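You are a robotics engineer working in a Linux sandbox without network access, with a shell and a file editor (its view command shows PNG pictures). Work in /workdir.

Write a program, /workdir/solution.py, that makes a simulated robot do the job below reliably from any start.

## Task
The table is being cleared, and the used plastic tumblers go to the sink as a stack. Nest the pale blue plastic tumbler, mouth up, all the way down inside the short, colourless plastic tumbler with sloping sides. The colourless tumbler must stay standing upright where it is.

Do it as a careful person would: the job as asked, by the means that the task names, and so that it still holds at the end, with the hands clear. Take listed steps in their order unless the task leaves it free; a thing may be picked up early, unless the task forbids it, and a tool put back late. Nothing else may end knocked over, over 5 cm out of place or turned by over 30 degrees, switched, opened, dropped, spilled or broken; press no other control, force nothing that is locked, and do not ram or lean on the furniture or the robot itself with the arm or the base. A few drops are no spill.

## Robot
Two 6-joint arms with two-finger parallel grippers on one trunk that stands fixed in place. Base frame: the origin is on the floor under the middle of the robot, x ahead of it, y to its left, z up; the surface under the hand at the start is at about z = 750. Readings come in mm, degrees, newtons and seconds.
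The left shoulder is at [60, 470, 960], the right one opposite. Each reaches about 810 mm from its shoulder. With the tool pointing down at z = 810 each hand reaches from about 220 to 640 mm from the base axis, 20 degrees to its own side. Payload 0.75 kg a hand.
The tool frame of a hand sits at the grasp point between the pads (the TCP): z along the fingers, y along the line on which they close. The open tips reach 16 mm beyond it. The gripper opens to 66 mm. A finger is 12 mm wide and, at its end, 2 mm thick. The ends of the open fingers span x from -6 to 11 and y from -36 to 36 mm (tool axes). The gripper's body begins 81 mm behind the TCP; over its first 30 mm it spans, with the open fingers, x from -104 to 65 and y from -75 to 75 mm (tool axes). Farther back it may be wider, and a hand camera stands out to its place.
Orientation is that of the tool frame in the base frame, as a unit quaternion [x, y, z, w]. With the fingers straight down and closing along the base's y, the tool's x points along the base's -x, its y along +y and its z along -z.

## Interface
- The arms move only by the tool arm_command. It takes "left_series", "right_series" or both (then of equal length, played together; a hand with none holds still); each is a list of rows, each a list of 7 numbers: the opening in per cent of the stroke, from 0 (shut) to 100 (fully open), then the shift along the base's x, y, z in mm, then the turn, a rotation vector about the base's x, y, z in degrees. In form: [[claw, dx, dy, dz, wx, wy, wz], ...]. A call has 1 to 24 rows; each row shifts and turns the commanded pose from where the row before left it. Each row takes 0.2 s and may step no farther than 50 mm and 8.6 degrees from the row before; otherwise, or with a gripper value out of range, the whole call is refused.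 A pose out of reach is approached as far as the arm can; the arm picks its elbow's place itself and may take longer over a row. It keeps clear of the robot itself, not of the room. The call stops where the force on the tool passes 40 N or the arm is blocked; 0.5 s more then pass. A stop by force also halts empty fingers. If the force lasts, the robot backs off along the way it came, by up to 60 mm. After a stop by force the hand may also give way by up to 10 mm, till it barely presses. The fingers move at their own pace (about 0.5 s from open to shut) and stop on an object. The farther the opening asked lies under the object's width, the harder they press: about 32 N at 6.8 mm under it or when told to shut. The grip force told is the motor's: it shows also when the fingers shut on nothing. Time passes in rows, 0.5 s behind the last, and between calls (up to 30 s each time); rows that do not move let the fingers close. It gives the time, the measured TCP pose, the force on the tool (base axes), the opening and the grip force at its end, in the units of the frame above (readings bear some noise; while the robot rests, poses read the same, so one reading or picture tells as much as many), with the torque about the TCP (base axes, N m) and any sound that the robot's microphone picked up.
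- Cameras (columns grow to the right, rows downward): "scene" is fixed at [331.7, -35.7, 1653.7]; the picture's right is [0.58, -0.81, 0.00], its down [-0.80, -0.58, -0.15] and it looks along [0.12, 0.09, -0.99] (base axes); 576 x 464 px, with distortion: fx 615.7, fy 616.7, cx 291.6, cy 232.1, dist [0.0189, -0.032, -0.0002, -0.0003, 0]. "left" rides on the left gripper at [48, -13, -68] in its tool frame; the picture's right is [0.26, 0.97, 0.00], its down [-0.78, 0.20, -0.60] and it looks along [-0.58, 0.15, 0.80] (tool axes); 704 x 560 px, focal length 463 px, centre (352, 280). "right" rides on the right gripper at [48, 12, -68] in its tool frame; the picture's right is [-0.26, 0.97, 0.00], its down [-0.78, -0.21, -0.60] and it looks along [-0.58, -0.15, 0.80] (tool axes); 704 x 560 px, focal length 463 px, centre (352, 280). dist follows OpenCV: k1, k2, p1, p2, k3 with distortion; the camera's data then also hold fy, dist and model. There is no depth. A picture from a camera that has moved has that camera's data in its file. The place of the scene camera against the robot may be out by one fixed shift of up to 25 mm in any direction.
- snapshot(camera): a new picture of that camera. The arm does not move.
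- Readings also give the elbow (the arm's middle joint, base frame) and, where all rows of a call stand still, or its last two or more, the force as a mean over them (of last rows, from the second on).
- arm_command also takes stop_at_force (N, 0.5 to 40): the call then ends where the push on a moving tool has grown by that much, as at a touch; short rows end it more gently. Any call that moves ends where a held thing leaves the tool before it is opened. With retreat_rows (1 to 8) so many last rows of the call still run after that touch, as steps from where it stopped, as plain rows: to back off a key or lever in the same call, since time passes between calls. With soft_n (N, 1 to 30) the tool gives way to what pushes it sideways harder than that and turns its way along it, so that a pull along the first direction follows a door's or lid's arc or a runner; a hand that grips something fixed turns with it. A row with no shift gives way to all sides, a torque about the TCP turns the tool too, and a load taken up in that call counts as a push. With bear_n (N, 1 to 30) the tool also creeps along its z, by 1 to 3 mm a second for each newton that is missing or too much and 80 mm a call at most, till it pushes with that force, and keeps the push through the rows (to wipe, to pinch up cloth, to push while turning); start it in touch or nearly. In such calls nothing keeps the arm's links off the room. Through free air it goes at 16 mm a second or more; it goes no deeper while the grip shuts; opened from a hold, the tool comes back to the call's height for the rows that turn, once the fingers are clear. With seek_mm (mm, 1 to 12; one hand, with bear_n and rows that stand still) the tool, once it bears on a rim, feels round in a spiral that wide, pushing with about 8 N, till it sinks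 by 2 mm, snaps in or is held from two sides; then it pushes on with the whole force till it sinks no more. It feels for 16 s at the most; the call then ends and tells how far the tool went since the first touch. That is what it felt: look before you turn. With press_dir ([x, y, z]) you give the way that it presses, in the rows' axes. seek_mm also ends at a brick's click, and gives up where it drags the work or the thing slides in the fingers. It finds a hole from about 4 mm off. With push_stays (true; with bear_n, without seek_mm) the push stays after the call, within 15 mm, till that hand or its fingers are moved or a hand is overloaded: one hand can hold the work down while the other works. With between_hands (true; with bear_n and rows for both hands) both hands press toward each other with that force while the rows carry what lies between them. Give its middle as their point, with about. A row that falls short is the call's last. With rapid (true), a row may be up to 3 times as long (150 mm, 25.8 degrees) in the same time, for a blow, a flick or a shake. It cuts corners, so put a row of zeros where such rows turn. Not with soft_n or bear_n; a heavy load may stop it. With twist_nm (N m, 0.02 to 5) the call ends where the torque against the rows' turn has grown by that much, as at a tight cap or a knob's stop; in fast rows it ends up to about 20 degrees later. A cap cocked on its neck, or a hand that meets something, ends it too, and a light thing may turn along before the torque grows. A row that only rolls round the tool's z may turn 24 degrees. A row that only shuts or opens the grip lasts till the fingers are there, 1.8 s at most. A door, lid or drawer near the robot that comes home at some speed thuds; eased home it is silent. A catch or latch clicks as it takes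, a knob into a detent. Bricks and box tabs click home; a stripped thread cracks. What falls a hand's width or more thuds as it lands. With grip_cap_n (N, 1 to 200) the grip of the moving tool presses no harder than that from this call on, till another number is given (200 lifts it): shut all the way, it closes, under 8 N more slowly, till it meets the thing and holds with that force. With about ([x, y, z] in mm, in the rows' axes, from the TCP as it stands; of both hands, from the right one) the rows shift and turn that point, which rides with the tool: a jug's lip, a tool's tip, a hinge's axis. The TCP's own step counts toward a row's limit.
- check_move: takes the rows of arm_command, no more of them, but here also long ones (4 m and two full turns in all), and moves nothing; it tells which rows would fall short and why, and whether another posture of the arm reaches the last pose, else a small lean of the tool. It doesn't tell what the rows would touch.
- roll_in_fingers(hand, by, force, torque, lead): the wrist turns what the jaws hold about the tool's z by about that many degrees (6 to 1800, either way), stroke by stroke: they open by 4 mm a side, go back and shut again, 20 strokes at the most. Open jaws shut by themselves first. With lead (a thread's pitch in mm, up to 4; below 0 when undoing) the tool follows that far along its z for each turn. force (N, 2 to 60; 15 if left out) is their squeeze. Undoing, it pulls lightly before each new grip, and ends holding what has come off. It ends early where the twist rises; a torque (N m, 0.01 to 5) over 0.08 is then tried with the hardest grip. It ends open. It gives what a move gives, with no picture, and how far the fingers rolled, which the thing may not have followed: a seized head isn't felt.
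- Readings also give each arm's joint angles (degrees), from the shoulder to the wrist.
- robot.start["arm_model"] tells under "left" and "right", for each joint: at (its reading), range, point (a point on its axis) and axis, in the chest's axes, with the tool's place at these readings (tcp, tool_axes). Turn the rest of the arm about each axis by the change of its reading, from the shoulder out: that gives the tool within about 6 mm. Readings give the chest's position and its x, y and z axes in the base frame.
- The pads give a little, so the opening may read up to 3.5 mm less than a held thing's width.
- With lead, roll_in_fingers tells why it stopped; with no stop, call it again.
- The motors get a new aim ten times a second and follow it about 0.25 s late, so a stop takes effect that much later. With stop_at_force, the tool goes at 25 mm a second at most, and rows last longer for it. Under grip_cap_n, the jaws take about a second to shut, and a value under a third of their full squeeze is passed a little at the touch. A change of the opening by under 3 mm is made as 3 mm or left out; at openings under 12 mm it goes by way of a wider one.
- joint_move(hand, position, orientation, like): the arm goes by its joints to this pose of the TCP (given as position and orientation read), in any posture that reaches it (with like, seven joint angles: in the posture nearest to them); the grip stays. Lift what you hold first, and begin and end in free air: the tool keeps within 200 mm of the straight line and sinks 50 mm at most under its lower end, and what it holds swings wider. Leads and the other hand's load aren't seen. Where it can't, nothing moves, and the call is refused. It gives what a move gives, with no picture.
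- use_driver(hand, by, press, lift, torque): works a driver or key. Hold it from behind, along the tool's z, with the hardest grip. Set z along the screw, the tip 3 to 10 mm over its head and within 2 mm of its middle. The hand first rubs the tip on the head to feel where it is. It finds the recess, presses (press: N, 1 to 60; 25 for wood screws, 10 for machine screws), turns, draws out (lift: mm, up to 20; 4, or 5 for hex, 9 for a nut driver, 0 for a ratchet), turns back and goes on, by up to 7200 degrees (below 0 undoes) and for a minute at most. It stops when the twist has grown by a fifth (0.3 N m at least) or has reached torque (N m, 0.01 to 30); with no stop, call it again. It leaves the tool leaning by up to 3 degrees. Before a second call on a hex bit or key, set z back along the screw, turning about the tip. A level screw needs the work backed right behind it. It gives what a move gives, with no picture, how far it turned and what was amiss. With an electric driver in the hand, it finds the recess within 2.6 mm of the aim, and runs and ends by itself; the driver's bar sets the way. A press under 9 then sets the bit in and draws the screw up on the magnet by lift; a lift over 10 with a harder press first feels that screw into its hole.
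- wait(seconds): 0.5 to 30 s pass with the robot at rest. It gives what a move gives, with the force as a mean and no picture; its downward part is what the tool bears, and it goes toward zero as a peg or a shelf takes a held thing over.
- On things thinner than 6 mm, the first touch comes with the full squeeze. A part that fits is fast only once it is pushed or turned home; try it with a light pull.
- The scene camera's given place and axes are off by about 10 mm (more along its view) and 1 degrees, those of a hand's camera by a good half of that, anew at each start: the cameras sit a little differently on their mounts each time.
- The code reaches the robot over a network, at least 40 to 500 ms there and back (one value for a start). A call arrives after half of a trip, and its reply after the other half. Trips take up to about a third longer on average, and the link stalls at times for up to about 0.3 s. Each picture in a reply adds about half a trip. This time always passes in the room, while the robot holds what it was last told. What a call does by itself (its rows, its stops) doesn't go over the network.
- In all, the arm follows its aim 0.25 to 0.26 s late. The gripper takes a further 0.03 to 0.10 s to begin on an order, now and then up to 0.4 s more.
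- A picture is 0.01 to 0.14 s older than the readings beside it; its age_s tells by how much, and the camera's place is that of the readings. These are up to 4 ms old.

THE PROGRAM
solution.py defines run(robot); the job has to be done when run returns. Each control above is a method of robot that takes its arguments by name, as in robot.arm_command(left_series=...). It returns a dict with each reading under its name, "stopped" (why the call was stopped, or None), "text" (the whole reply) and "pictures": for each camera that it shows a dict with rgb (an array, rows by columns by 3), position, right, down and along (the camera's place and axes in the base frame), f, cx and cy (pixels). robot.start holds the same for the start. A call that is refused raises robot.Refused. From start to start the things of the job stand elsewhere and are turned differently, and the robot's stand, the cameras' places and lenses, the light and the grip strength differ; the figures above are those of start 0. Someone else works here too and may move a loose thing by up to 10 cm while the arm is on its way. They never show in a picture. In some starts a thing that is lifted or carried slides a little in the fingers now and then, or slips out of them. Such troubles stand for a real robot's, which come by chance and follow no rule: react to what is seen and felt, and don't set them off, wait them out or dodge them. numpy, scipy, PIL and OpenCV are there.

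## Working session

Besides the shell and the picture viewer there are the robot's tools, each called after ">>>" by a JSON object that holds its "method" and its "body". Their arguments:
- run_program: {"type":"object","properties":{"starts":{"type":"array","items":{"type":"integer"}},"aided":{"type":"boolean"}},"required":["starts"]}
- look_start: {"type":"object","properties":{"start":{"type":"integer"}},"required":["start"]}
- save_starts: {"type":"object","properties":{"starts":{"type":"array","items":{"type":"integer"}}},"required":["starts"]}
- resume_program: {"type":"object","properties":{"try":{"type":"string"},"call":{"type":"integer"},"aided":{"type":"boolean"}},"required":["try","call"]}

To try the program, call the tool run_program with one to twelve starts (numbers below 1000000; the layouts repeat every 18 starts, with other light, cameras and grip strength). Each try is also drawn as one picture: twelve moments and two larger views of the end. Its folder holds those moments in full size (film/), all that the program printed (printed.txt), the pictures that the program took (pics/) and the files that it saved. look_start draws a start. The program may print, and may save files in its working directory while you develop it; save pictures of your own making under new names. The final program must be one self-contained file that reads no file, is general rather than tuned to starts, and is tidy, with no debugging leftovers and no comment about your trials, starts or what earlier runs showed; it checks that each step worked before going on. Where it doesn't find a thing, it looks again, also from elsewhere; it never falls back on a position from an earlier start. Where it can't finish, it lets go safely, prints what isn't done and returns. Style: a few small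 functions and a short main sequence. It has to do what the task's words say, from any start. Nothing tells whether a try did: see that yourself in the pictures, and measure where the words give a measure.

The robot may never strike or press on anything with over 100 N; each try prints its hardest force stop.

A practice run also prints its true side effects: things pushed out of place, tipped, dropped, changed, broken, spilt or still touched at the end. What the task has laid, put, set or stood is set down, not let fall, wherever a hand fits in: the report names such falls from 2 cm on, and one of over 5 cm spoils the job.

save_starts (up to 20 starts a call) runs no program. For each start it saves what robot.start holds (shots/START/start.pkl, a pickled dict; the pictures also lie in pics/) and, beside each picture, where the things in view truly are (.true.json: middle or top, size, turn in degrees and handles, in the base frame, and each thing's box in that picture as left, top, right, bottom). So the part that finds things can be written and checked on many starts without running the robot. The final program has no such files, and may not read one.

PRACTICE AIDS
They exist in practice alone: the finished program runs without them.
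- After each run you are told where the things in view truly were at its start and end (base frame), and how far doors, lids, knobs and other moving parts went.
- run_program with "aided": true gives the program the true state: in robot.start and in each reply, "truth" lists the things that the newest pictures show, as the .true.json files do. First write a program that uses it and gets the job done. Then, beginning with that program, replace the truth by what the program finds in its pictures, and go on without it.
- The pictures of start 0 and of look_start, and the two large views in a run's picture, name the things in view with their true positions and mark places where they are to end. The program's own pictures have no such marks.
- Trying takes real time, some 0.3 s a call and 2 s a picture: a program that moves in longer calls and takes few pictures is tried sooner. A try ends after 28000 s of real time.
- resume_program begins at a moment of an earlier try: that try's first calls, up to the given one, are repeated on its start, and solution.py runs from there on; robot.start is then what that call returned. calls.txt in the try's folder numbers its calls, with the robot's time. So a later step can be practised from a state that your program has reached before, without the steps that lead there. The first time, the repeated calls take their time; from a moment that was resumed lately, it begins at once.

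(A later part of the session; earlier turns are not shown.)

View /workdir/v/scene0.jpg

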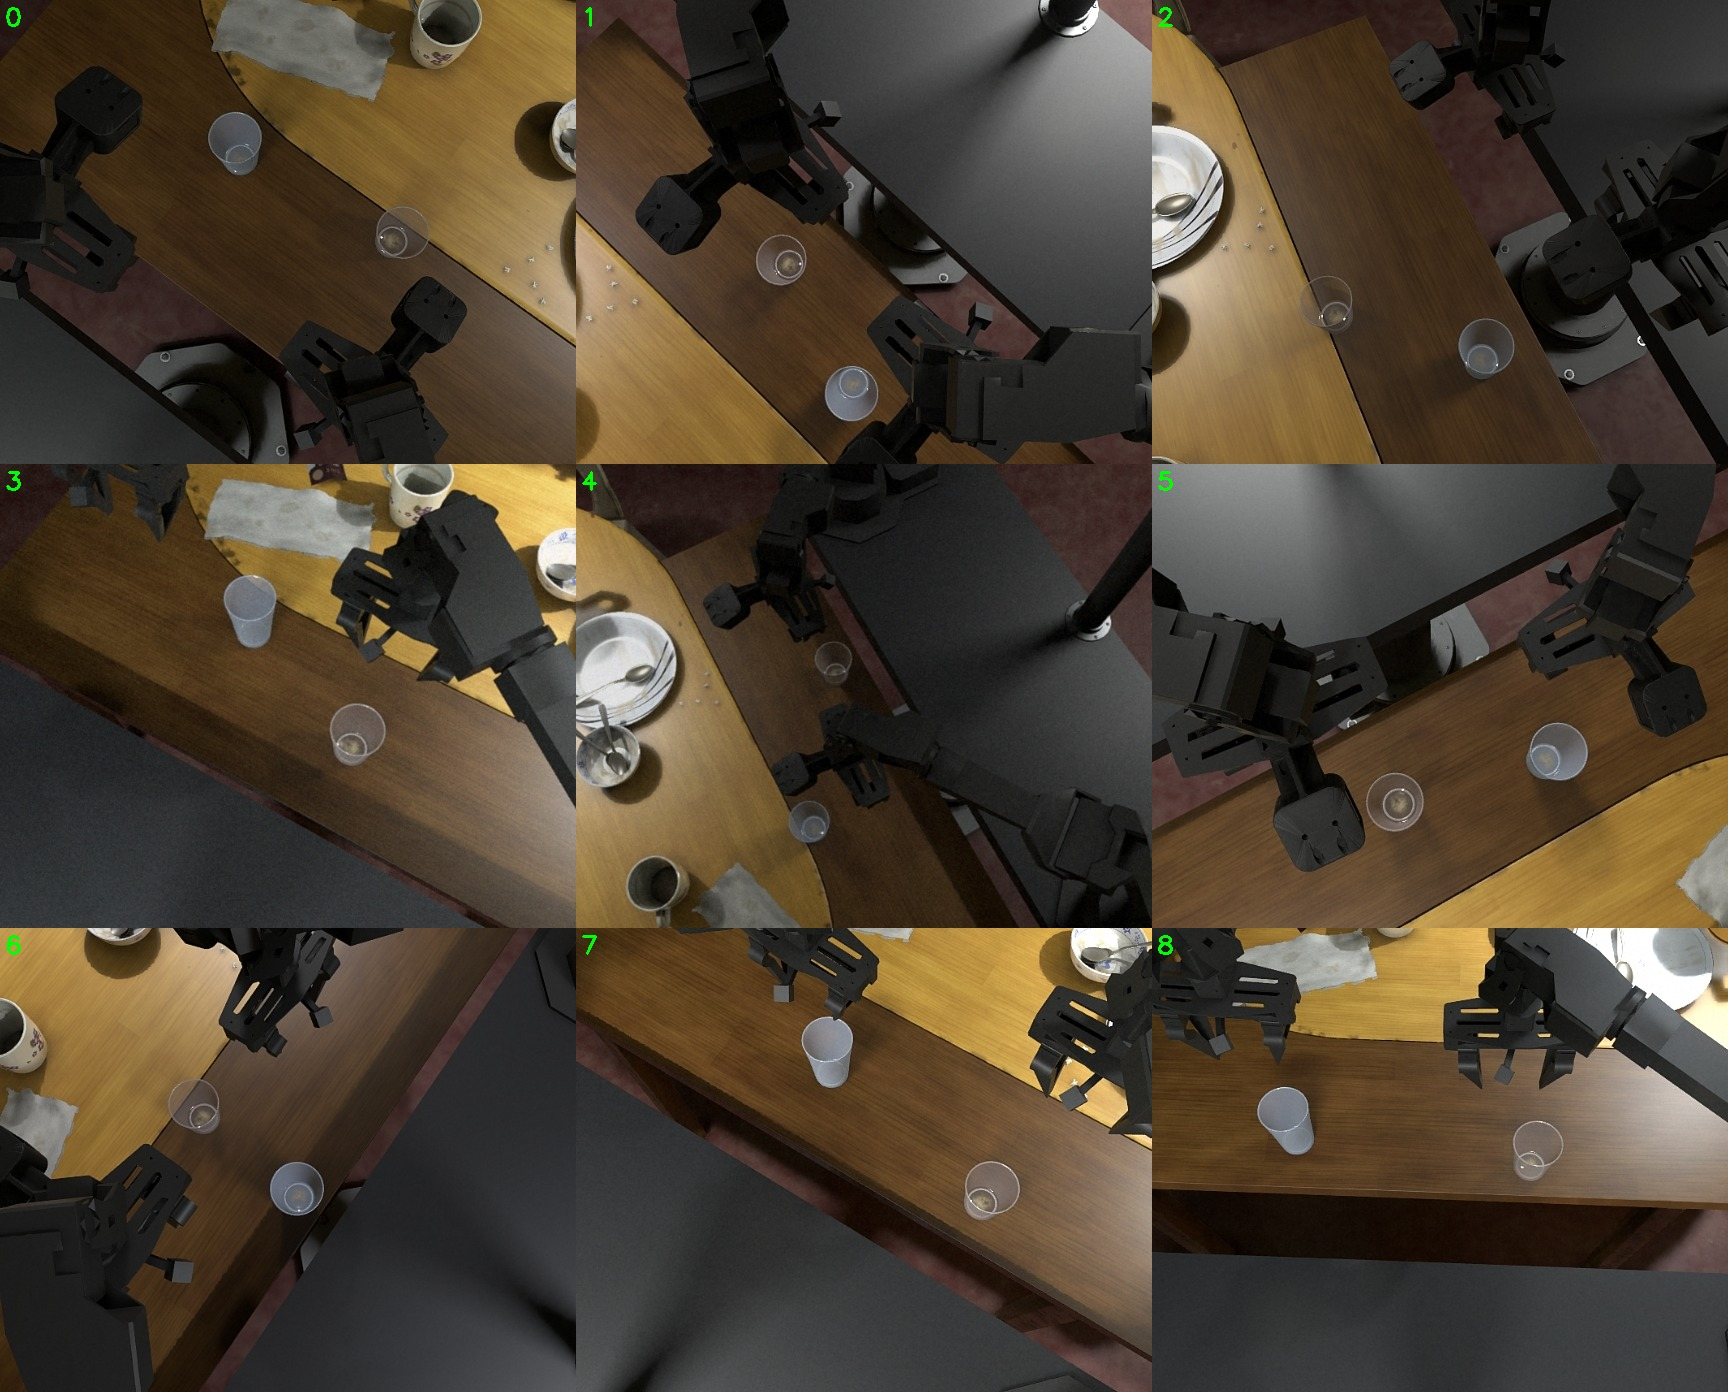

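View /workdir/v/scene1.jpg

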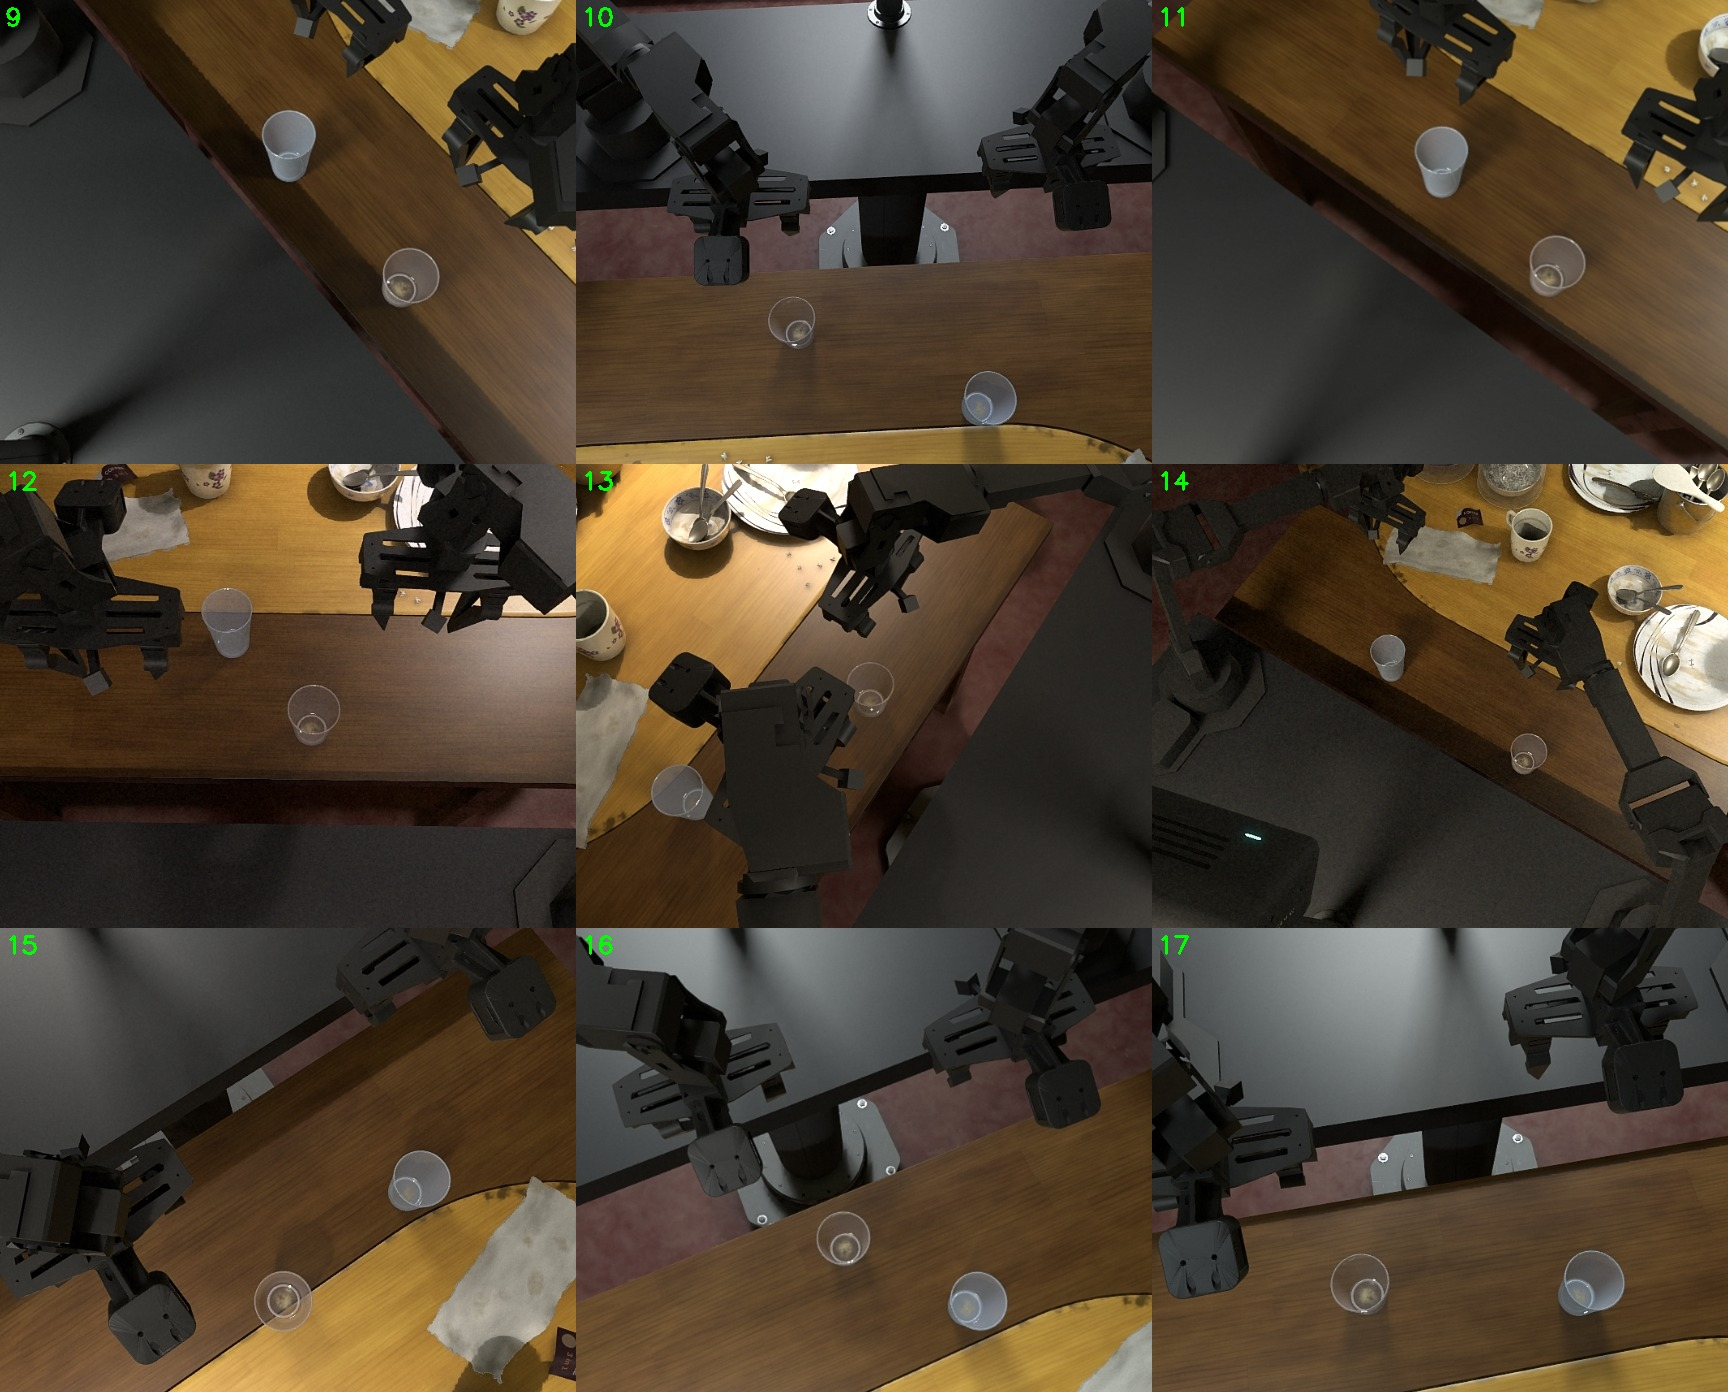

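View /workdir/v/left0.jpg

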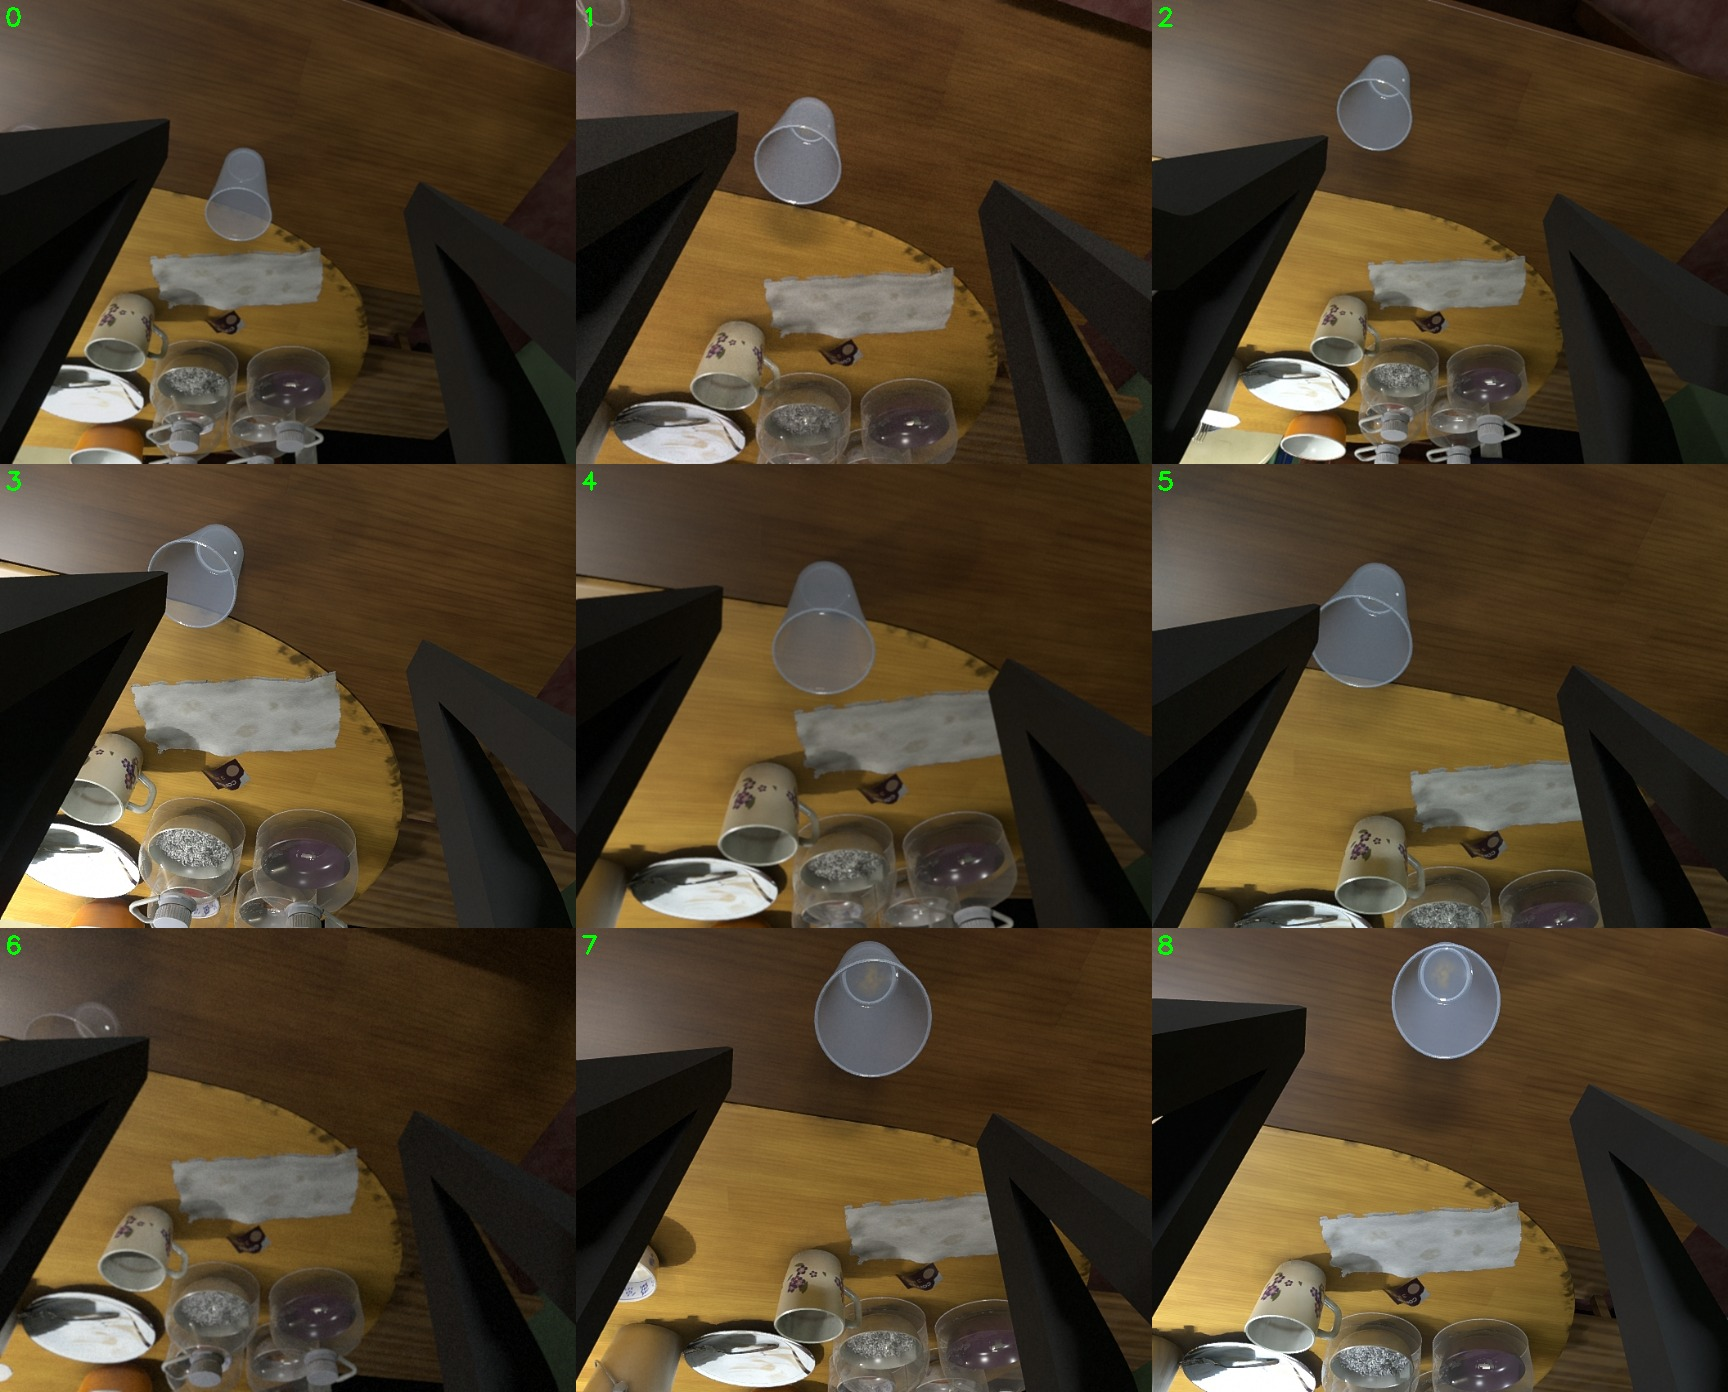

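```bash
cd /workdir; python3 - <<'E'
import pickle,cv2,numpy as np,json
rows=[]
for name,cams in (('blue plastic tumbler',['left']),('short plastic tumbler',['right'])):
    ims=[]
    for i in range(18):
        s=pickle.load(open(f'/workdir/shots/{i}/start.pkl','rb'))
        for c in cams:
            t=json.load(open(f'/workdir/shots/{i}/pics/000_{c}.true.json'))['things']
            for o in t:
                if o['name']==name:
                    l,tp,r,b=o['box']; cx,cy=(l+r)//2,(tp+b)//2
                    im=cv2.copyMakeBorder(s['pictures'][c]['rgb'][:,:,::-1],100,100,100,100,0)
                    im=cv2.resize(im[cy:cy+200,cx:cx+200],(300,300),interpolation=cv2.INTER_CUBIC)
                    cv2.putText(im,str(i),(5,25),0,0.8,(0,255,0),2)
                    ims.append(im)
    ims=(ims+[np.zeros((300,300,3),np.uint8)]*12)[:12]
    rows+= [np.hstack(ims[:6]),np.hstack(ims[6:])]
cv2.imwrite('v/crops.jpg',np.vstack(rows),[1,92])
E
```

```text
Traceback (most recent call last):
  File "<stdin>", line 11, in <module>
KeyError: 'box'
```

View /workdir/v/crops.jpg

```text
The path /workdir/v/crops.jpg does not exist. Please provide a valid path.
```

```bash
cd /workdir; python3 - <<'E'
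import pickle,cv2,numpy as np,json
rows=[]
for name,cams in (('short plastic tumbler',['right']),):
    ims=[]
    for i in range(18):
        s=pickle.load(open(f'/workdir/shots/{i}/start.pkl','rb'))
        for c in cams:
            t=json.load(open(f'/workdir/shots/{i}/pics/000_{c}.true.json'))['things']
            for o in t:
                if o['name']==name and 'box' in o:
                    l,tp,r,b=o['box']; cx,cy=(l+r)//2,(tp+b)//2
                    im=cv2.copyMakeBorder(s['pictures'][c]['rgb'][:,:,::-1],100,100,100,100,0)
                    im=cv2.resize(im[cy:cy+200,cx:cx+200],(400,400),interpolation=cv2.INTER_CUBIC)
                    cv2.putText(im,str(i),(5,25),0,0.8,(0,255,0),2)
                    ims.append(im)
    ims=(ims+[np.zeros((400,400,3),np.uint8)]*12)[:12]
    rows+= [np.hstack(ims[:4]),np.hstack(ims[4:8]),np.hstack(ims[8:])]
cv2.imwrite('v/crops.jpg',np.vstack(rows),[1,92])
for i in range(18):
    s=pickle.load(open(f'/workdir/shots/{i}/start.pkl','rb'))
    print(i,[(c,p['rgb'].shape,p['f'],p['cx'],p['cy'],p.get('dist')) for c,p in s['pictures'].items()], s['chest position'], s['left_opening'])
E
```

```text
0 [('scene', (464, 576, 3), 615.7, 291.6, 232.1, array([ 0.0189, -0.032 , -0.0002, -0.0003,  0.    ])), ('right', (560, 704, 3), 463.1, 352.0, 280.0, None), ('left', (560, 704, 3), 463.1, 352.0, 280.0, None)] [0.1, 0.1, 960.1] 66.0
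1 [('scene', (464, 576, 3), 563.0, 291.6, 232.1, array([ 0.0189, -0.032 , -0.0002, -0.0003,  0.    ])), ('right', (560, 704, 3), 463.1, 352.0, 280.0, None), ('left', (560, 704, 3), 463.1, 352.0, 280.0, None)] [0.0, 0.1, 960.0] 66.0
2 [('scene', (464, 576, 3), 615.7, 291.6, 232.1, array([ 0.0189, -0.032 , -0.0002, -0.0003,  0.    ])), ('right', (560, 704, 3), 463.1, 352.0, 280.0, None), ('left', (560, 704, 3), 463.1, 352.0, 280.0, None)] [0.2, -0.0, 960.0] 65.9
3 [('scene', (464, 576, 3), 615.7, 291.6, 232.1, array([ 0.0189, -0.032 , -0.0002, -0.0003,  0.    ])), ('right', (560, 704, 3), 463.1, 352.0, 280.0, None), ('left', (560, 704, 3), 463.1, 352.0, 280.0, None)] [-0.0, 0.1, 960.0] 66.1
4 [('scene', (464, 576, 3), 615.7, 291.6, 232.1, array([ 0.0189, -0.032 , -0.0002, -0.0003,  0.    ])), ('right', (560, 704, 3), 463.1, 352.0, 280.0, None), ('left', (560, 704, 3), 463.1, 352.0, 280.0, None)] [-0.1, 0.1, 959.9] 65.9
5 [('scene', (464, 576, 3), 615.7, 291.6, 232.1, array([ 0.0189, -0.032 , -0.0002, -0.0003,  0.    ])), ('right', (560, 704, 3), 463.1, 352.0, 280.0, None), ('left', (560, 704, 3), 463.1, 352.0, 280.0, None)] [0.0, 0.1, 960.2] 66.0
6 [('scene', (464, 576, 3), 615.7, 291.6, 232.1, array([ 0.0189, -0.032 , -0.0002, -0.0003,  0.    ])), ('right', (560, 704, 3), 463.1, 352.0, 280.0, None), ('left', (560, 704, 3), 463.1, 352.0, 280.0, None)] [-0.0, -0.3, 960.2] 66.1
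7 [('scene', (464, 576, 3), 615.7, 291.6, 232.1, array([ 0.0189, -0.032 , -0.0002, -0.0003,  0.    ])), ('right', (560, 704, 3), 463.1, 352.0, 280.0, None), ('left', (560, 704, 3), 463.1, 352.0, 280.0, None)] [-0.1, -0.0, 959.9] 65.9
8 [('scene', (464, 576, 3), 615.7, 291.6, 232.1, array([ 0.0189, -0.032 , -0.0002, -0.0003,  0.    ])), ('right', (560, 704, 3), 463.1, 352.0, 280.0, None), ('left', (560, 704, 3), 463.1, 352.0, 280.0, None)] [-0.1, -0.0, 959.9] 66.0
9 [('scene', (464, 576, 3), 615.7, 291.6, 232.1, array([ 0.0189, -0.032 , -0.0002, -0.0003,  0.    ])), ('right', (560, 704, 3), 463.1, 352.0, 280.0, None), ('left', (560, 704, 3), 463.1, 352.0, 280.0, None)] [-0.1, 0.0, 960.0] 66.0
10 [('scene', (464, 576, 3), 530.7, 291.6, 232.1, array([ 0.0189, -0.032 , -0.0002, -0.0003,  0.    ])), ('right', (560, 704, 3), 463.1, 352.0, 280.0, None), ('left', (560, 704, 3), 463.1, 352.0, 280.0, None)] [-0.2, 0.0, 960.0] 66.0
11 [('scene', (464, 576, 3), 615.7, 291.6, 232.1, array([ 0.0189, -0.032 , -0.0002, -0.0003,  0.    ])), ('right', (560, 704, 3), 463.1, 352.0, 280.0, None), ('left', (560, 704, 3), 463.1, 352.0, 280.0, None)] [-0.1, -0.1, 960.1] 66.1
12 [('scene', (464, 576, 3), 615.7, 291.6, 232.1, array([ 0.0189, -0.032 , -0.0002, -0.0003,  0.    ])), ('right', (560, 704, 3), 463.1, 352.0, 280.0, None), ('left', (560, 704, 3), 463.1, 352.0, 280.0, None)] [-0.1, -0.0, 960.0] 65.9
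13 [('scene', (464, 576, 3), 590.8, 291.6, 232.1, array([ 0.0189, -0.032 , -0.0002, -0.0003,  0.    ])), ('right', (560, 704, 3), 463.1, 352.0, 280.0, None), ('left', (560, 704, 3), 463.1, 352.0, 280.0, None)] [-0.1, -0.0, 960.0] 66.0
14 [('scene', (464, 576, 3), 615.7, 291.6, 232.1, array([ 0.0189, -0.032 , -0.0002, -0.0003,  0.    ])), ('right', (560, 704, 3), 463.1, 352.0, 280.0, None), ('left', (560, 704, 3), 463.1, 352.0, 280.0, None)] [-0.0, 0.0, 959.9] 66.0
15 [('scene', (464, 576, 3), 615.7, 291.6, 232.1, array([ 0.0189, -0.032 , -0.0002, -0.0003,  0.    ])), ('right', (560, 704, 3), 463.1, 352.0, 280.0, None), ('left', (560, 704, 3), 463.1, 352.0, 280.0, None)] [0.2, 0.1, 960.1] 65.9
16 [('scene', (464, 576, 3), 596.6, 291.6, 232.1, array([ 0.0189, -0.032 , -0.0002, -0.0003,  0.    ])), ('right', (560, 704, 3), 463.1, 352.0, 280.0, None), ('left', (560, 704, 3), 463.1, 352.0, 280.0, None)] [0.2, -0.2, 959.9] 65.9
17 [('scene', (464, 576, 3), 615.7, 291.6, 232.1, array([ 0.0189, -0.032 , -0.0002, -0.0003,  0.    ])), ('right', (560, 704, 3), 463.1, 352.0, 280.0, None), ('left', (560, 704, 3), 463.1, 352.0, 280.0, None)] [-0.1, 0.0, 960.1] 65.9
```

View /workdir/v/crops.jpg

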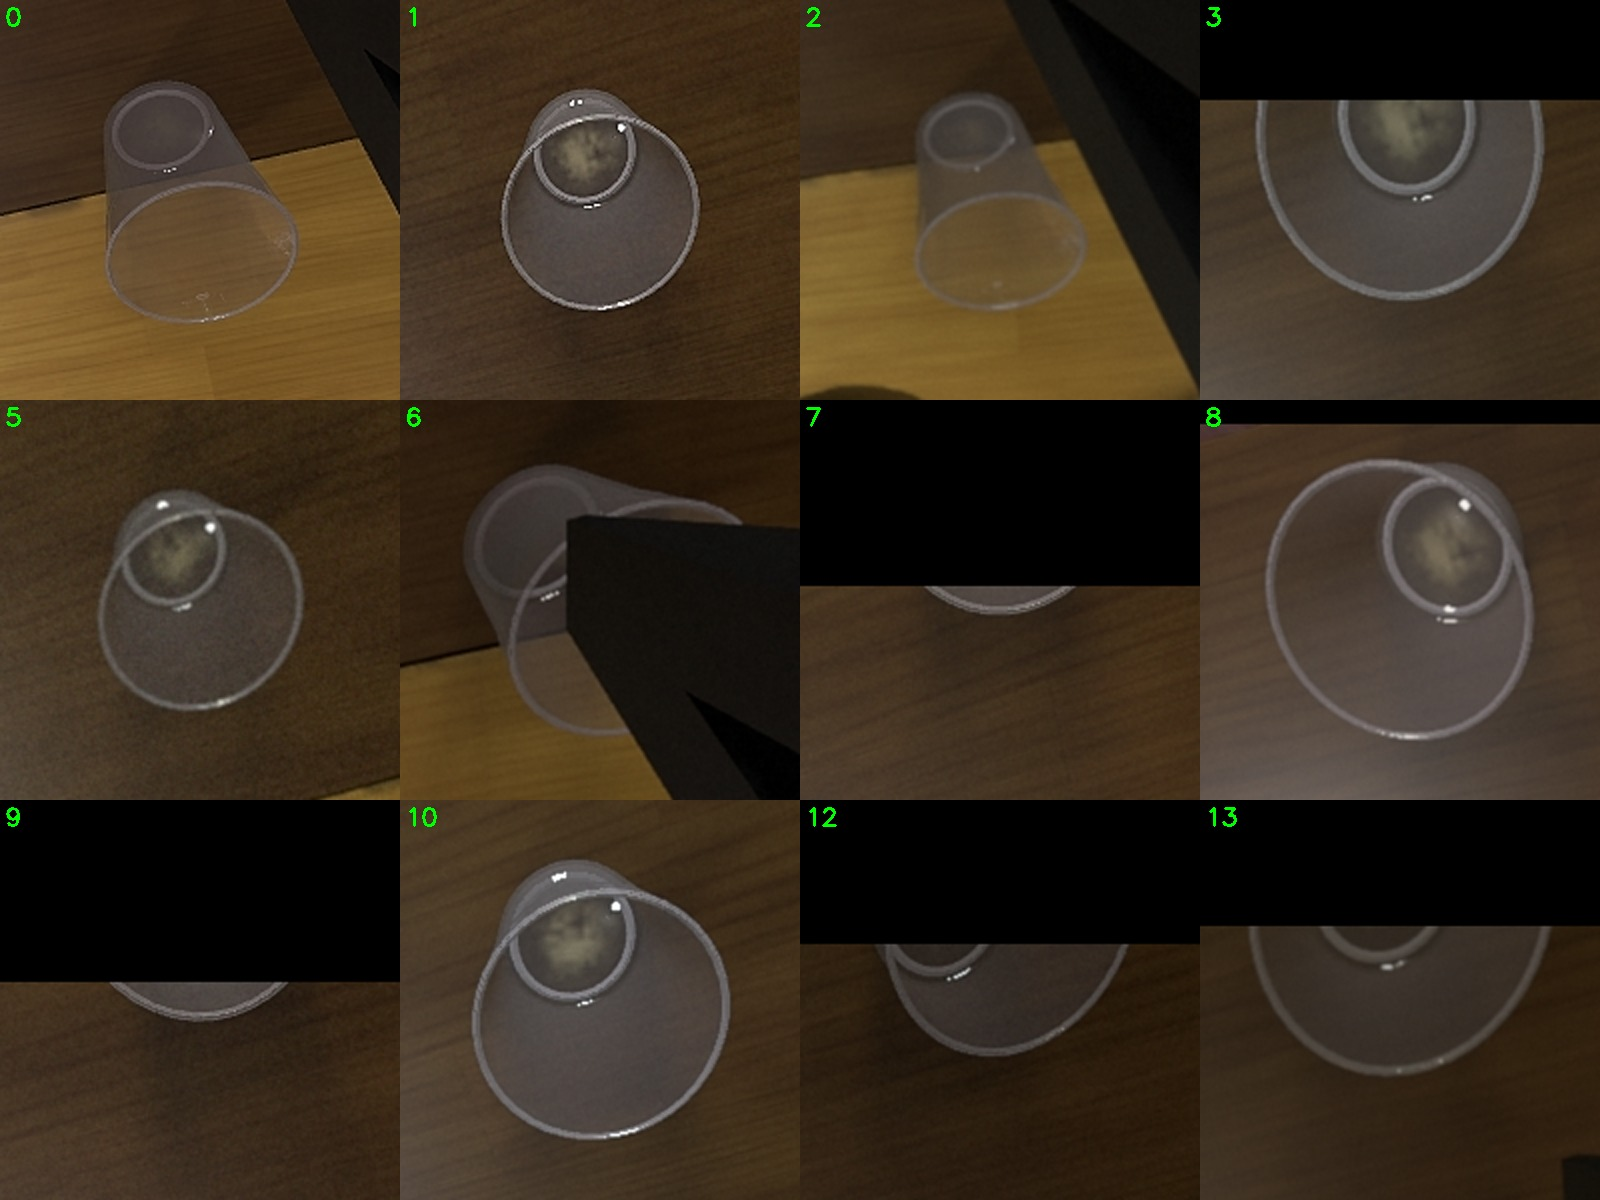

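```bash
cd /workdir; python3 - <<'E'
import pickle,numpy as np
from scipy.spatial.transform import Rotation as Rot
np.set_printoptions(precision=3,suppress=True,linewidth=200)
for i in [0,1,2,8,14]:
    s=pickle.load(open(f'/workdir/shots/{i}/start.pkl','rb'))
    for h in ['left','right']:
        R=Rot.from_quat(s[h+'_orientation']).as_matrix(); p=np.array(s[h+'_position']); c=s['pictures'][h]
        print(i,h,R.T@(c['position']-p),R.T@c['right'],R.T@c['down'],R.T@c['along'])
        m=s['arm_model'][h]; P=np.array(m['point']); 
        print('    ',m['at'],np.linalg.norm(P[3]-P[1]),np.linalg.norm(P[5]-P[3]),np.linalg.norm(P[5]-m['tcp']),P[1])
E
```

```text
0 left [ 47.246 -12.854 -68.129] [ 0.255  0.967 -0.002] [-0.776  0.204 -0.597] [-0.577  0.154  0.802]
     [49.85, 6.09, 0.0, 73.43, -0.04, 101.16, 49.77] 305.8657385193706 299.99423327790817 199.71394543196024 [ 60. 470.   0.]
0 right [ 48.811  13.216 -68.344] [-0.256  0.967  0.001] [-0.777 -0.205 -0.596] [-0.576 -0.153  0.803]
     [52.7, 20.21, 0.0, 69.85, -0.07, 90.63, 52.62] 305.9011278174698 299.9689317246038 199.7136199661906 [  60. -470.    0.]
1 left [ 47.91  -13.353 -68.323] [ 0.255  0.967 -0.001] [-0.775  0.204 -0.598] [-0.578  0.154  0.802]
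     [50.1, 6.82, 0.0, 80.01, -0.04, 93.83, 50.04] 305.853837641446 299.97668242715133 199.7132694639993 [ 60. 470.   0.]
1 right [ 46.983  13.31  -68.255] [-0.257  0.967 -0.   ] [-0.775 -0.206 -0.598] [-0.578 -0.154  0.802]
     [61.13, 23.43, 0.0, 51.05, 0.03, 106.22, 61.0] 305.8657385193706 299.94657857691925 199.81463910334494 [  60. -470.    0.]
2 left [ 47.248 -11.952 -68.322] [0.255 0.967 0.   ] [-0.774  0.204 -0.599] [-0.579  0.153  0.801]
     [49.0, -1.25, 0.0, 79.28, 0.01, 102.6, 48.96] 305.83080289598036 299.9788992579311 199.7121428456467 [ 60. 470.   0.]
2 right [ 48.187  11.574 -68.455] [-0.257  0.966 -0.001] [-0.774 -0.206 -0.598] [-0.578 -0.153  0.801]
     [62.21, 28.42, 0.0, 51.37, -0.01, 100.99, 62.04] 305.8864822119474 299.94122757633704 199.8180172056564 [  60. -470.    0.]
8 left [ 48.543 -12.893 -67.692] [0.255 0.967 0.001] [-0.775  0.205 -0.597] [-0.578  0.151  0.802]
     [40.38, 6.66, 0.0, 84.11, 0.06, 89.72, 40.38] 305.8996240599194 299.969248423901 199.70693528267864 [ 60. 470.   0.]
8 right [ 46.91   13.417 -68.257] [-0.258  0.966  0.001] [-0.776 -0.207 -0.596] [-0.575 -0.154  0.803]
     [54.07, 27.35, 0.0, 58.59, 0.01, 94.81, 54.03] 305.82638865866363 299.99014983829056 199.71594828656023 [  60. -470.    0.]
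14 left [ 47.186 -11.988 -68.405] [ 0.255  0.967 -0.   ] [-0.775  0.205 -0.597] [-0.577  0.153  0.802]
     [27.75, 12.47, 0.0, 81.15, -0.02, 87.12, 27.65] 305.88443896347525 300.0305984395592 199.71634885506998 [ 60. 470.   0.]
14 right [ 48.225  11.772 -68.562] [-0.256  0.967 -0.001] [-0.775 -0.206 -0.598] [-0.578 -0.153  0.802]
     [52.98, 22.05, 0.0, 67.12, -0.02, 91.65, 52.83] 305.8422632665407 299.99183322217294 199.71965351462032 [  60. -470.    0.]
```

```bash
mkdir -p /workdir/dev; cd /workdir; cat > dev/exp_base.py <<'E'
import numpy as np, cv2, pickle
from scipy.spatial.transform import Rotation as Rot
np.set_printoptions(precision=1,suppress=True,linewidth=200)
Z=np.array([0,0,1.])
SH={'left':np.array([60,470,960.]),'right':np.array([60,-470,960.])}
SG={'left':1,'right':-1}
def pose(st,h): return np.array(st[h+'_position']),Rot.from_quat(st[h+'_orientation']).as_matrix()
def ik(h,p,R):
    w=p-199.7*R[:,2]-SH[h]
    az=np.arctan2(w[1],w[0]); r=np.hypot(w[0],w[1]); d=np.linalg.norm(w)
    if d>605.8: return None
    a,b=305.9,300.
    up=np.arctan2(r,w[2])-np.arccos((a*a+d*d-b*b)/(2*a*d))
    bend=np.pi-np.arccos((a*a+b*b-d*d)/(2*a*b))
    F=Rot.from_euler('ZY',[az,up+bend]).as_matrix()
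    r1,pt,r2=Rot.from_matrix(F.T@R).as_euler('ZYZ',degrees=True)
    s=SG[h]
    return np.array([-s*np.degrees(az),np.degrees(up)-11.2,0,np.degrees(bend)+11.2,-s*r1,pt,-s*r2])
def grasp_frame(az,theta,side,beta=6.0,flip=True):
    az,theta,beta=np.radians([az,theta,beta])
    u=np.array([np.cos(az),np.sin(az),0]); r=side*np.cross(Z,u)
    w=np.cos(beta)*Z+np.sin(beta)*r
    z=-np.cos(theta)*w+np.sin(theta)*u; x=np.sin(theta)*w+np.cos(theta)*u
    if not flip: x=-x
    return np.column_stack([x,np.cross(z,x),z]),r
def look_frame(h,cam,target,downhint):
    al=target-cam; al/=np.linalg.norm(al); rt=np.cross(downhint,al); rt/=np.linalg.norm(rt); dn=np.cross(al,rt)
    s=SG[h]
    M=np.array([[.256*s,.967,0],[-.775,.205*s,-.597],[-.577,.153*s,.802]]).T
    R=Rot.from_matrix(np.column_stack([rt,dn,al])@M.T).as_matrix()
    return cam-R@np.array([47.7,-12.7*s,-68.2]),R
class Bot:
    def __init__(s,robot):
        s.r=robot; s.st=robot.start; s.grip={'left':100,'right':100}; s.log=[]
    def note(s,tag,h):
        st=s.st
        print(tag,'t',st['clock'],h,np.array(st[h+'_position']),'F',np.array(st[h+'_force']),'open',st[h+'_opening'],st[h+'_finger_force'],'q',np.array(st[h+'_joint angles']),st['stopped'],list(st.get('pictures',{})))
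    def rel(s,h,d=(0,0,0),w=(0,0,0),n=None,tail=0,**kw):
        d=np.array(d,float);w=np.array(w,float)
        n=n or int(max(1,np.ceil(np.linalg.norm(d)/30),np.ceil(np.linalg.norm(w)/8)))
        rows=[[s.grip[h],*map(float,d/n),*map(float,w/n)]]*n+[[s.grip[h],0,0,0,0,0,0]]*tail
        for i in range(0,len(rows),24):
            s.st=s.r.arm_command(**{h+'_series':rows[i:i+24]},**kw)
    def to(s,h,p,R,its=1,**kw):
        for i in range(its):
            p0,R0=pose(s.st,h)
            s.rel(h,p-p0,Rot.from_matrix(R@R0.T).as_rotvec(degrees=True),**kw)
            p0,R0=pose(s.st,h)
            print('   err',p0-p,Rot.from_matrix(R0@R.T).as_rotvec(degrees=True),s.st['stopped'])
    def jm(s,h,p,R):
        q=ik(h,p,R); print('ik',q)
        s.st=s.r.joint_move(hand=h,position=list(map(float,p)),orientation=list(map(float,Rot.from_matrix(R).as_quat())),like=list(map(float,q)))
        p0,R0=pose(s.st,h)
        print('   err',p0-p,Rot.from_matrix(R0@R.T).as_rotvec(degrees=True),s.st['stopped'])
    def snap(s,c,tag=''):
        st=s.r.snapshot(camera=c); s.log.append((tag,c,st)); 
        pickle.dump(s.log,open('log.pkl','wb'))
        return st
def truth(st,name):
    t=st['truth']; t=t['things'] if isinstance(t,dict) else t
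    for o in t:
        if o['name'].startswith(name): return o
E
cat > dev/exp1.py <<'E'
def run(robot):
    b=Bot(robot); st=robot.start
    print(type(st['truth']))
    B=np.array(truth(st,'blue')['centre']); S=np.array(truth(st,'short')['centre'])
    h='left'; o='right'
    for k in ('left','right'): print(ik(k,*pose(st,k)),st[k+'_joint angles'])
    tgt=np.array([S[0],S[1],830.]); cam=tgt+np.array([-40,-220,170.])
    b.jm(o,*look_frame(o,cam,tgt,Z)); b.note('obs',o); print(b.st['text'])
    def frame(C):
        az=np.degrees(np.arctan2(C[1]-470,C[0]-60))+20
        return grasp_frame(az,40,1)
    R,r=frame(B); G=np.array([B[0],B[1],850.])+33.5*r
    b.jm(h,G+[0,0,150],R); b.note('above',h); b.snap(h,'150')
    b.rel(h,tail=2); b.note('zero',h); print(b.st['text'])
    b.rel(h,tail=2); b.note('zero',h)
    b.to(h,G+[0,0,70],R,its=3); b.snap(h,'70')
    b.grip[h]=50
    b.to(h,G+[0,0,30],R,its=3); b.snap(h,'30')
    b.to(h,G,R,its=2); b.snap(h,'0'); b.snap('scene')
    b.grip[h]=0; b.rel(h,tail=3); b.note('closed',h); print(truth(b.snap(h,'closed'),'blue'))
    b.to(h,G+[0,0,105],R,its=1); b.note('lift',h); print(truth(b.snap(h,'lift'),'blue'))
    R,r=frame(S); G=np.array([S[0],S[1],857.])+33.5*r
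    b.to(h,G+[0,0,100],R,its=2); b.note('over',h); t=truth(b.snap(h,'over'),'blue'); print(t)
    d=S-np.array(t['centre']); d[2]=0
    b.rel(h,d); b.note('over',h); t=truth(b.snap(h,'over2'),'blue'); print(t); b.snap(o,'over2'); b.snap('scene')
    for k in range(4):
        d=S-np.array(t['centre']); d[2]=max(-30,757-t['foot_top_z'][0])
        b.rel(h,d); b.note('down',h); q=b.snap(h,'down'); t=truth(q,'blue'); print(t,truth(q,'short')); b.snap(o,'down')
    b.grip[h]=30; b.rel(h,tail=3); b.note('open',h)
    b.rel(h,(0,0,80)); q=b.snap(h,'end'); print(truth(q,'blue'),truth(q,'short')); b.snap(o,'end'); b.snap('scene')
E
cat dev/exp_base.py dev/exp1.py > solution.py; python3 -c "
from solution import *
s=pickle.load(open('shots/1/start.pkl','rb'))
for k in ('left','right'): print(ik(k,*pose(s,k)),s[k+'_joint angles'])
for psi in (-20,20):
  R,r=grasp_frame(-42+psi,40,1); print(ik('left',np.array([417,146,850.])+33*r,R))
"
```

```text
[50.1  6.8  0.  80.1 -0.  93.7 50.1] [50.1, 6.8, 0.0, 80.0, 0.0, 93.8, 50.0]
[ 61.1  23.4   0.   51.2   0.  106.1  61. ] [61.1, 23.4, 0.0, 51.1, 0.0, 106.2, 61.0]
[ 28.9  23.4   0.  110.9  64.5  27.6  94.8]
[ 42.   17.6   0.  121.3 -79.9   8.4 -81. ]
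```

>>> {"method": "run_program", "body": {"starts": [1], "aided": true}}

```text
start 1: the program ran to its end; ended at 36 s after 45 calls; force stops 0; side effects: none; picture: runs/002_start1/film.png
truly, at the start (base frame, mm): blue plastic tumbler middle [417.0, 146.0, 803.0], turned -169.0 degrees; short plastic tumbler middle [355.0, -50.0, 793.0], turned -179.0 degrees
truly, at the end (base frame, mm): blue plastic tumbler middle [365.0, -70.0, 835.0], turned -178.0 degrees; short plastic tumbler middle [366.0, -72.0, 793.0], turned -178.0 degrees; rice crumb middle [557.0, -182.0, 753.0], turned 120.0 degrees; rice crumb middle [550.0, -248.0, 753.0], turned 50.0 degrees; rice crumb middle [562.0, -226.0, 753.0], turned -90.0 degrees; rice crumb middle [590.0, -202.0, 753.0], turned -20.0 degrees; rice crumb middle [622.0, -214.0, 753.0], turned -170.0 degrees; dish rag middle [669.0, 264.0, 753.0], its own corners [[570.0, 370.0, 754.0], [652.0, 122.0, 754.0], [762.0, 159.0, 755.0], [684.0, 404.0, 753.0]], 99% lying open; flower mug middle [784.0, 114.0, 798.0], turned 73.0 degrees
w': 180.0, 'tilt': 6, 'foot_top_z': [855.0, 970.0]}
over t 25.4 left [370.5 -25.5 950.3] F [ 5.8 -9.5  2. ] open 5.1 32.8 q [  60.8   24.4    0.    86.2  -16.5   31.3 -146.4] None []
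{'name': 'blue plastic tumbler', 'centre': [356.0, -51.0, 904.0], 'size': [70.0, 70.0, 105.0], 'yaw': -180.0, 'tilt': 6, 'foot_top_z': [847.0, 961.0]}
down t 27.2 left [366.7 -25.5 932. ] F [ 0.3 -1.7  5.1] open 5.1 33.3 q [  61.2   25.1    0.    89.4  -19.9   26.7 -142.3] None []
{'name': 'blue plastic tumbler', 'centre': [353.0, -52.0, 885.0], 'size': [70.0, 70.0, 105.0], 'yaw': -180.0, 'tilt': 7, 'foot_top_z': [828.0, 943.0]} {'name': 'short plastic tumbler', 'centre': [355.0, -50.0, 793.0], 'size': [70.0, 70.0, 85.0], 'yaw': -179.0, 'tilt': 0, 'foot_top_z': [750.0, 835.0]}
down t 28.9 left [366.9 -23.8 902. ] F [ 0.  -1.2  6.1] open 5.1 33.3 q [  61.    27.4    0.    91.8  -22.9   22.2 -139.3] None []
{'name': 'blue plastic tumbler', 'centre': [354.0, -51.0, 856.0], 'size': [70.0, 70.0, 105.0], 'yaw': -180.0, 'tilt': 7, 'foot_top_z': [798.0, 914.0]} {'name': 'short plastic tumbler', 'centre': [355.0, -52.0, 794.0], 'size': [70.0, 70.0, 85.0], 'yaw': -179.0, 'tilt': 2, 'foot_top_z': [749.0, 838.0]}
down t 30.5 left [369.4 -25.8 881. ] F [-0.3 -0.5 10.9] open 5.1 33.1 q [  60.9   29.7    0.    92.8  -27.8   18.2 -134.1] None []
{'name': 'blue plastic tumbler', 'centre': [357.0, -54.0, 836.0], 'size': [70.0, 70.0, 105.0], 'yaw': -180.0, 'tilt': 8, 'foot_top_z': [778.0, 895.0]} {'name': 'short plastic tumbler', 'centre': [360.0, -59.0, 795.0], 'size': [70.0, 70.0, 85.0], 'yaw': -180.0, 'tilt': 6, 'foot_top_z': [747.0, 842.0]}
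down t 32.1 left [371.6 -26.3 879.5] F [-1.2 -1.8 22.5] open 5.1 32.6 q [  60.7   29.8    0.    94.3  -34.1   14.7 -127.3] None []
{'name': 'blue plastic tumbler', 'centre': [360.0, -57.0, 836.0], 'size': [70.0, 70.0, 105.0], 'yaw': -179.0, 'tilt': 11, 'foot_top_z': [776.0, 897.0]} {'name': 'short plastic tumbler', 'centre': [363.0, -64.0, 795.0], 'size': [70.0, 70.0, 85.0], 'yaw': -179.0, 'tilt': 8, 'foot_top_z': [746.0, 844.0]}
open t 34.3 left [372.  -26.2 879.9] F [ 1.7 -3.5  0.2] open 20.1 0.1 q [  60.6   29.7    0.    94.4  -34.4   14.5 -126.6] None []
{'name': 'blue plastic tumbler', 'centre': [368.0, -69.0, 835.0], 'size': [70.0, 70.0, 105.0], 'yaw': -178.0, 'tilt': 3, 'foot_top_z': [781.0, 890.0]} {'name': 'short plastic tumbler', 'centre': [367.0, -71.0, 793.0], 'size': [70.0, 70.0, 85.0], 'yaw': -178.0, 'tilt': 2, 'foot_top_z': [749.0, 837.0]}
```

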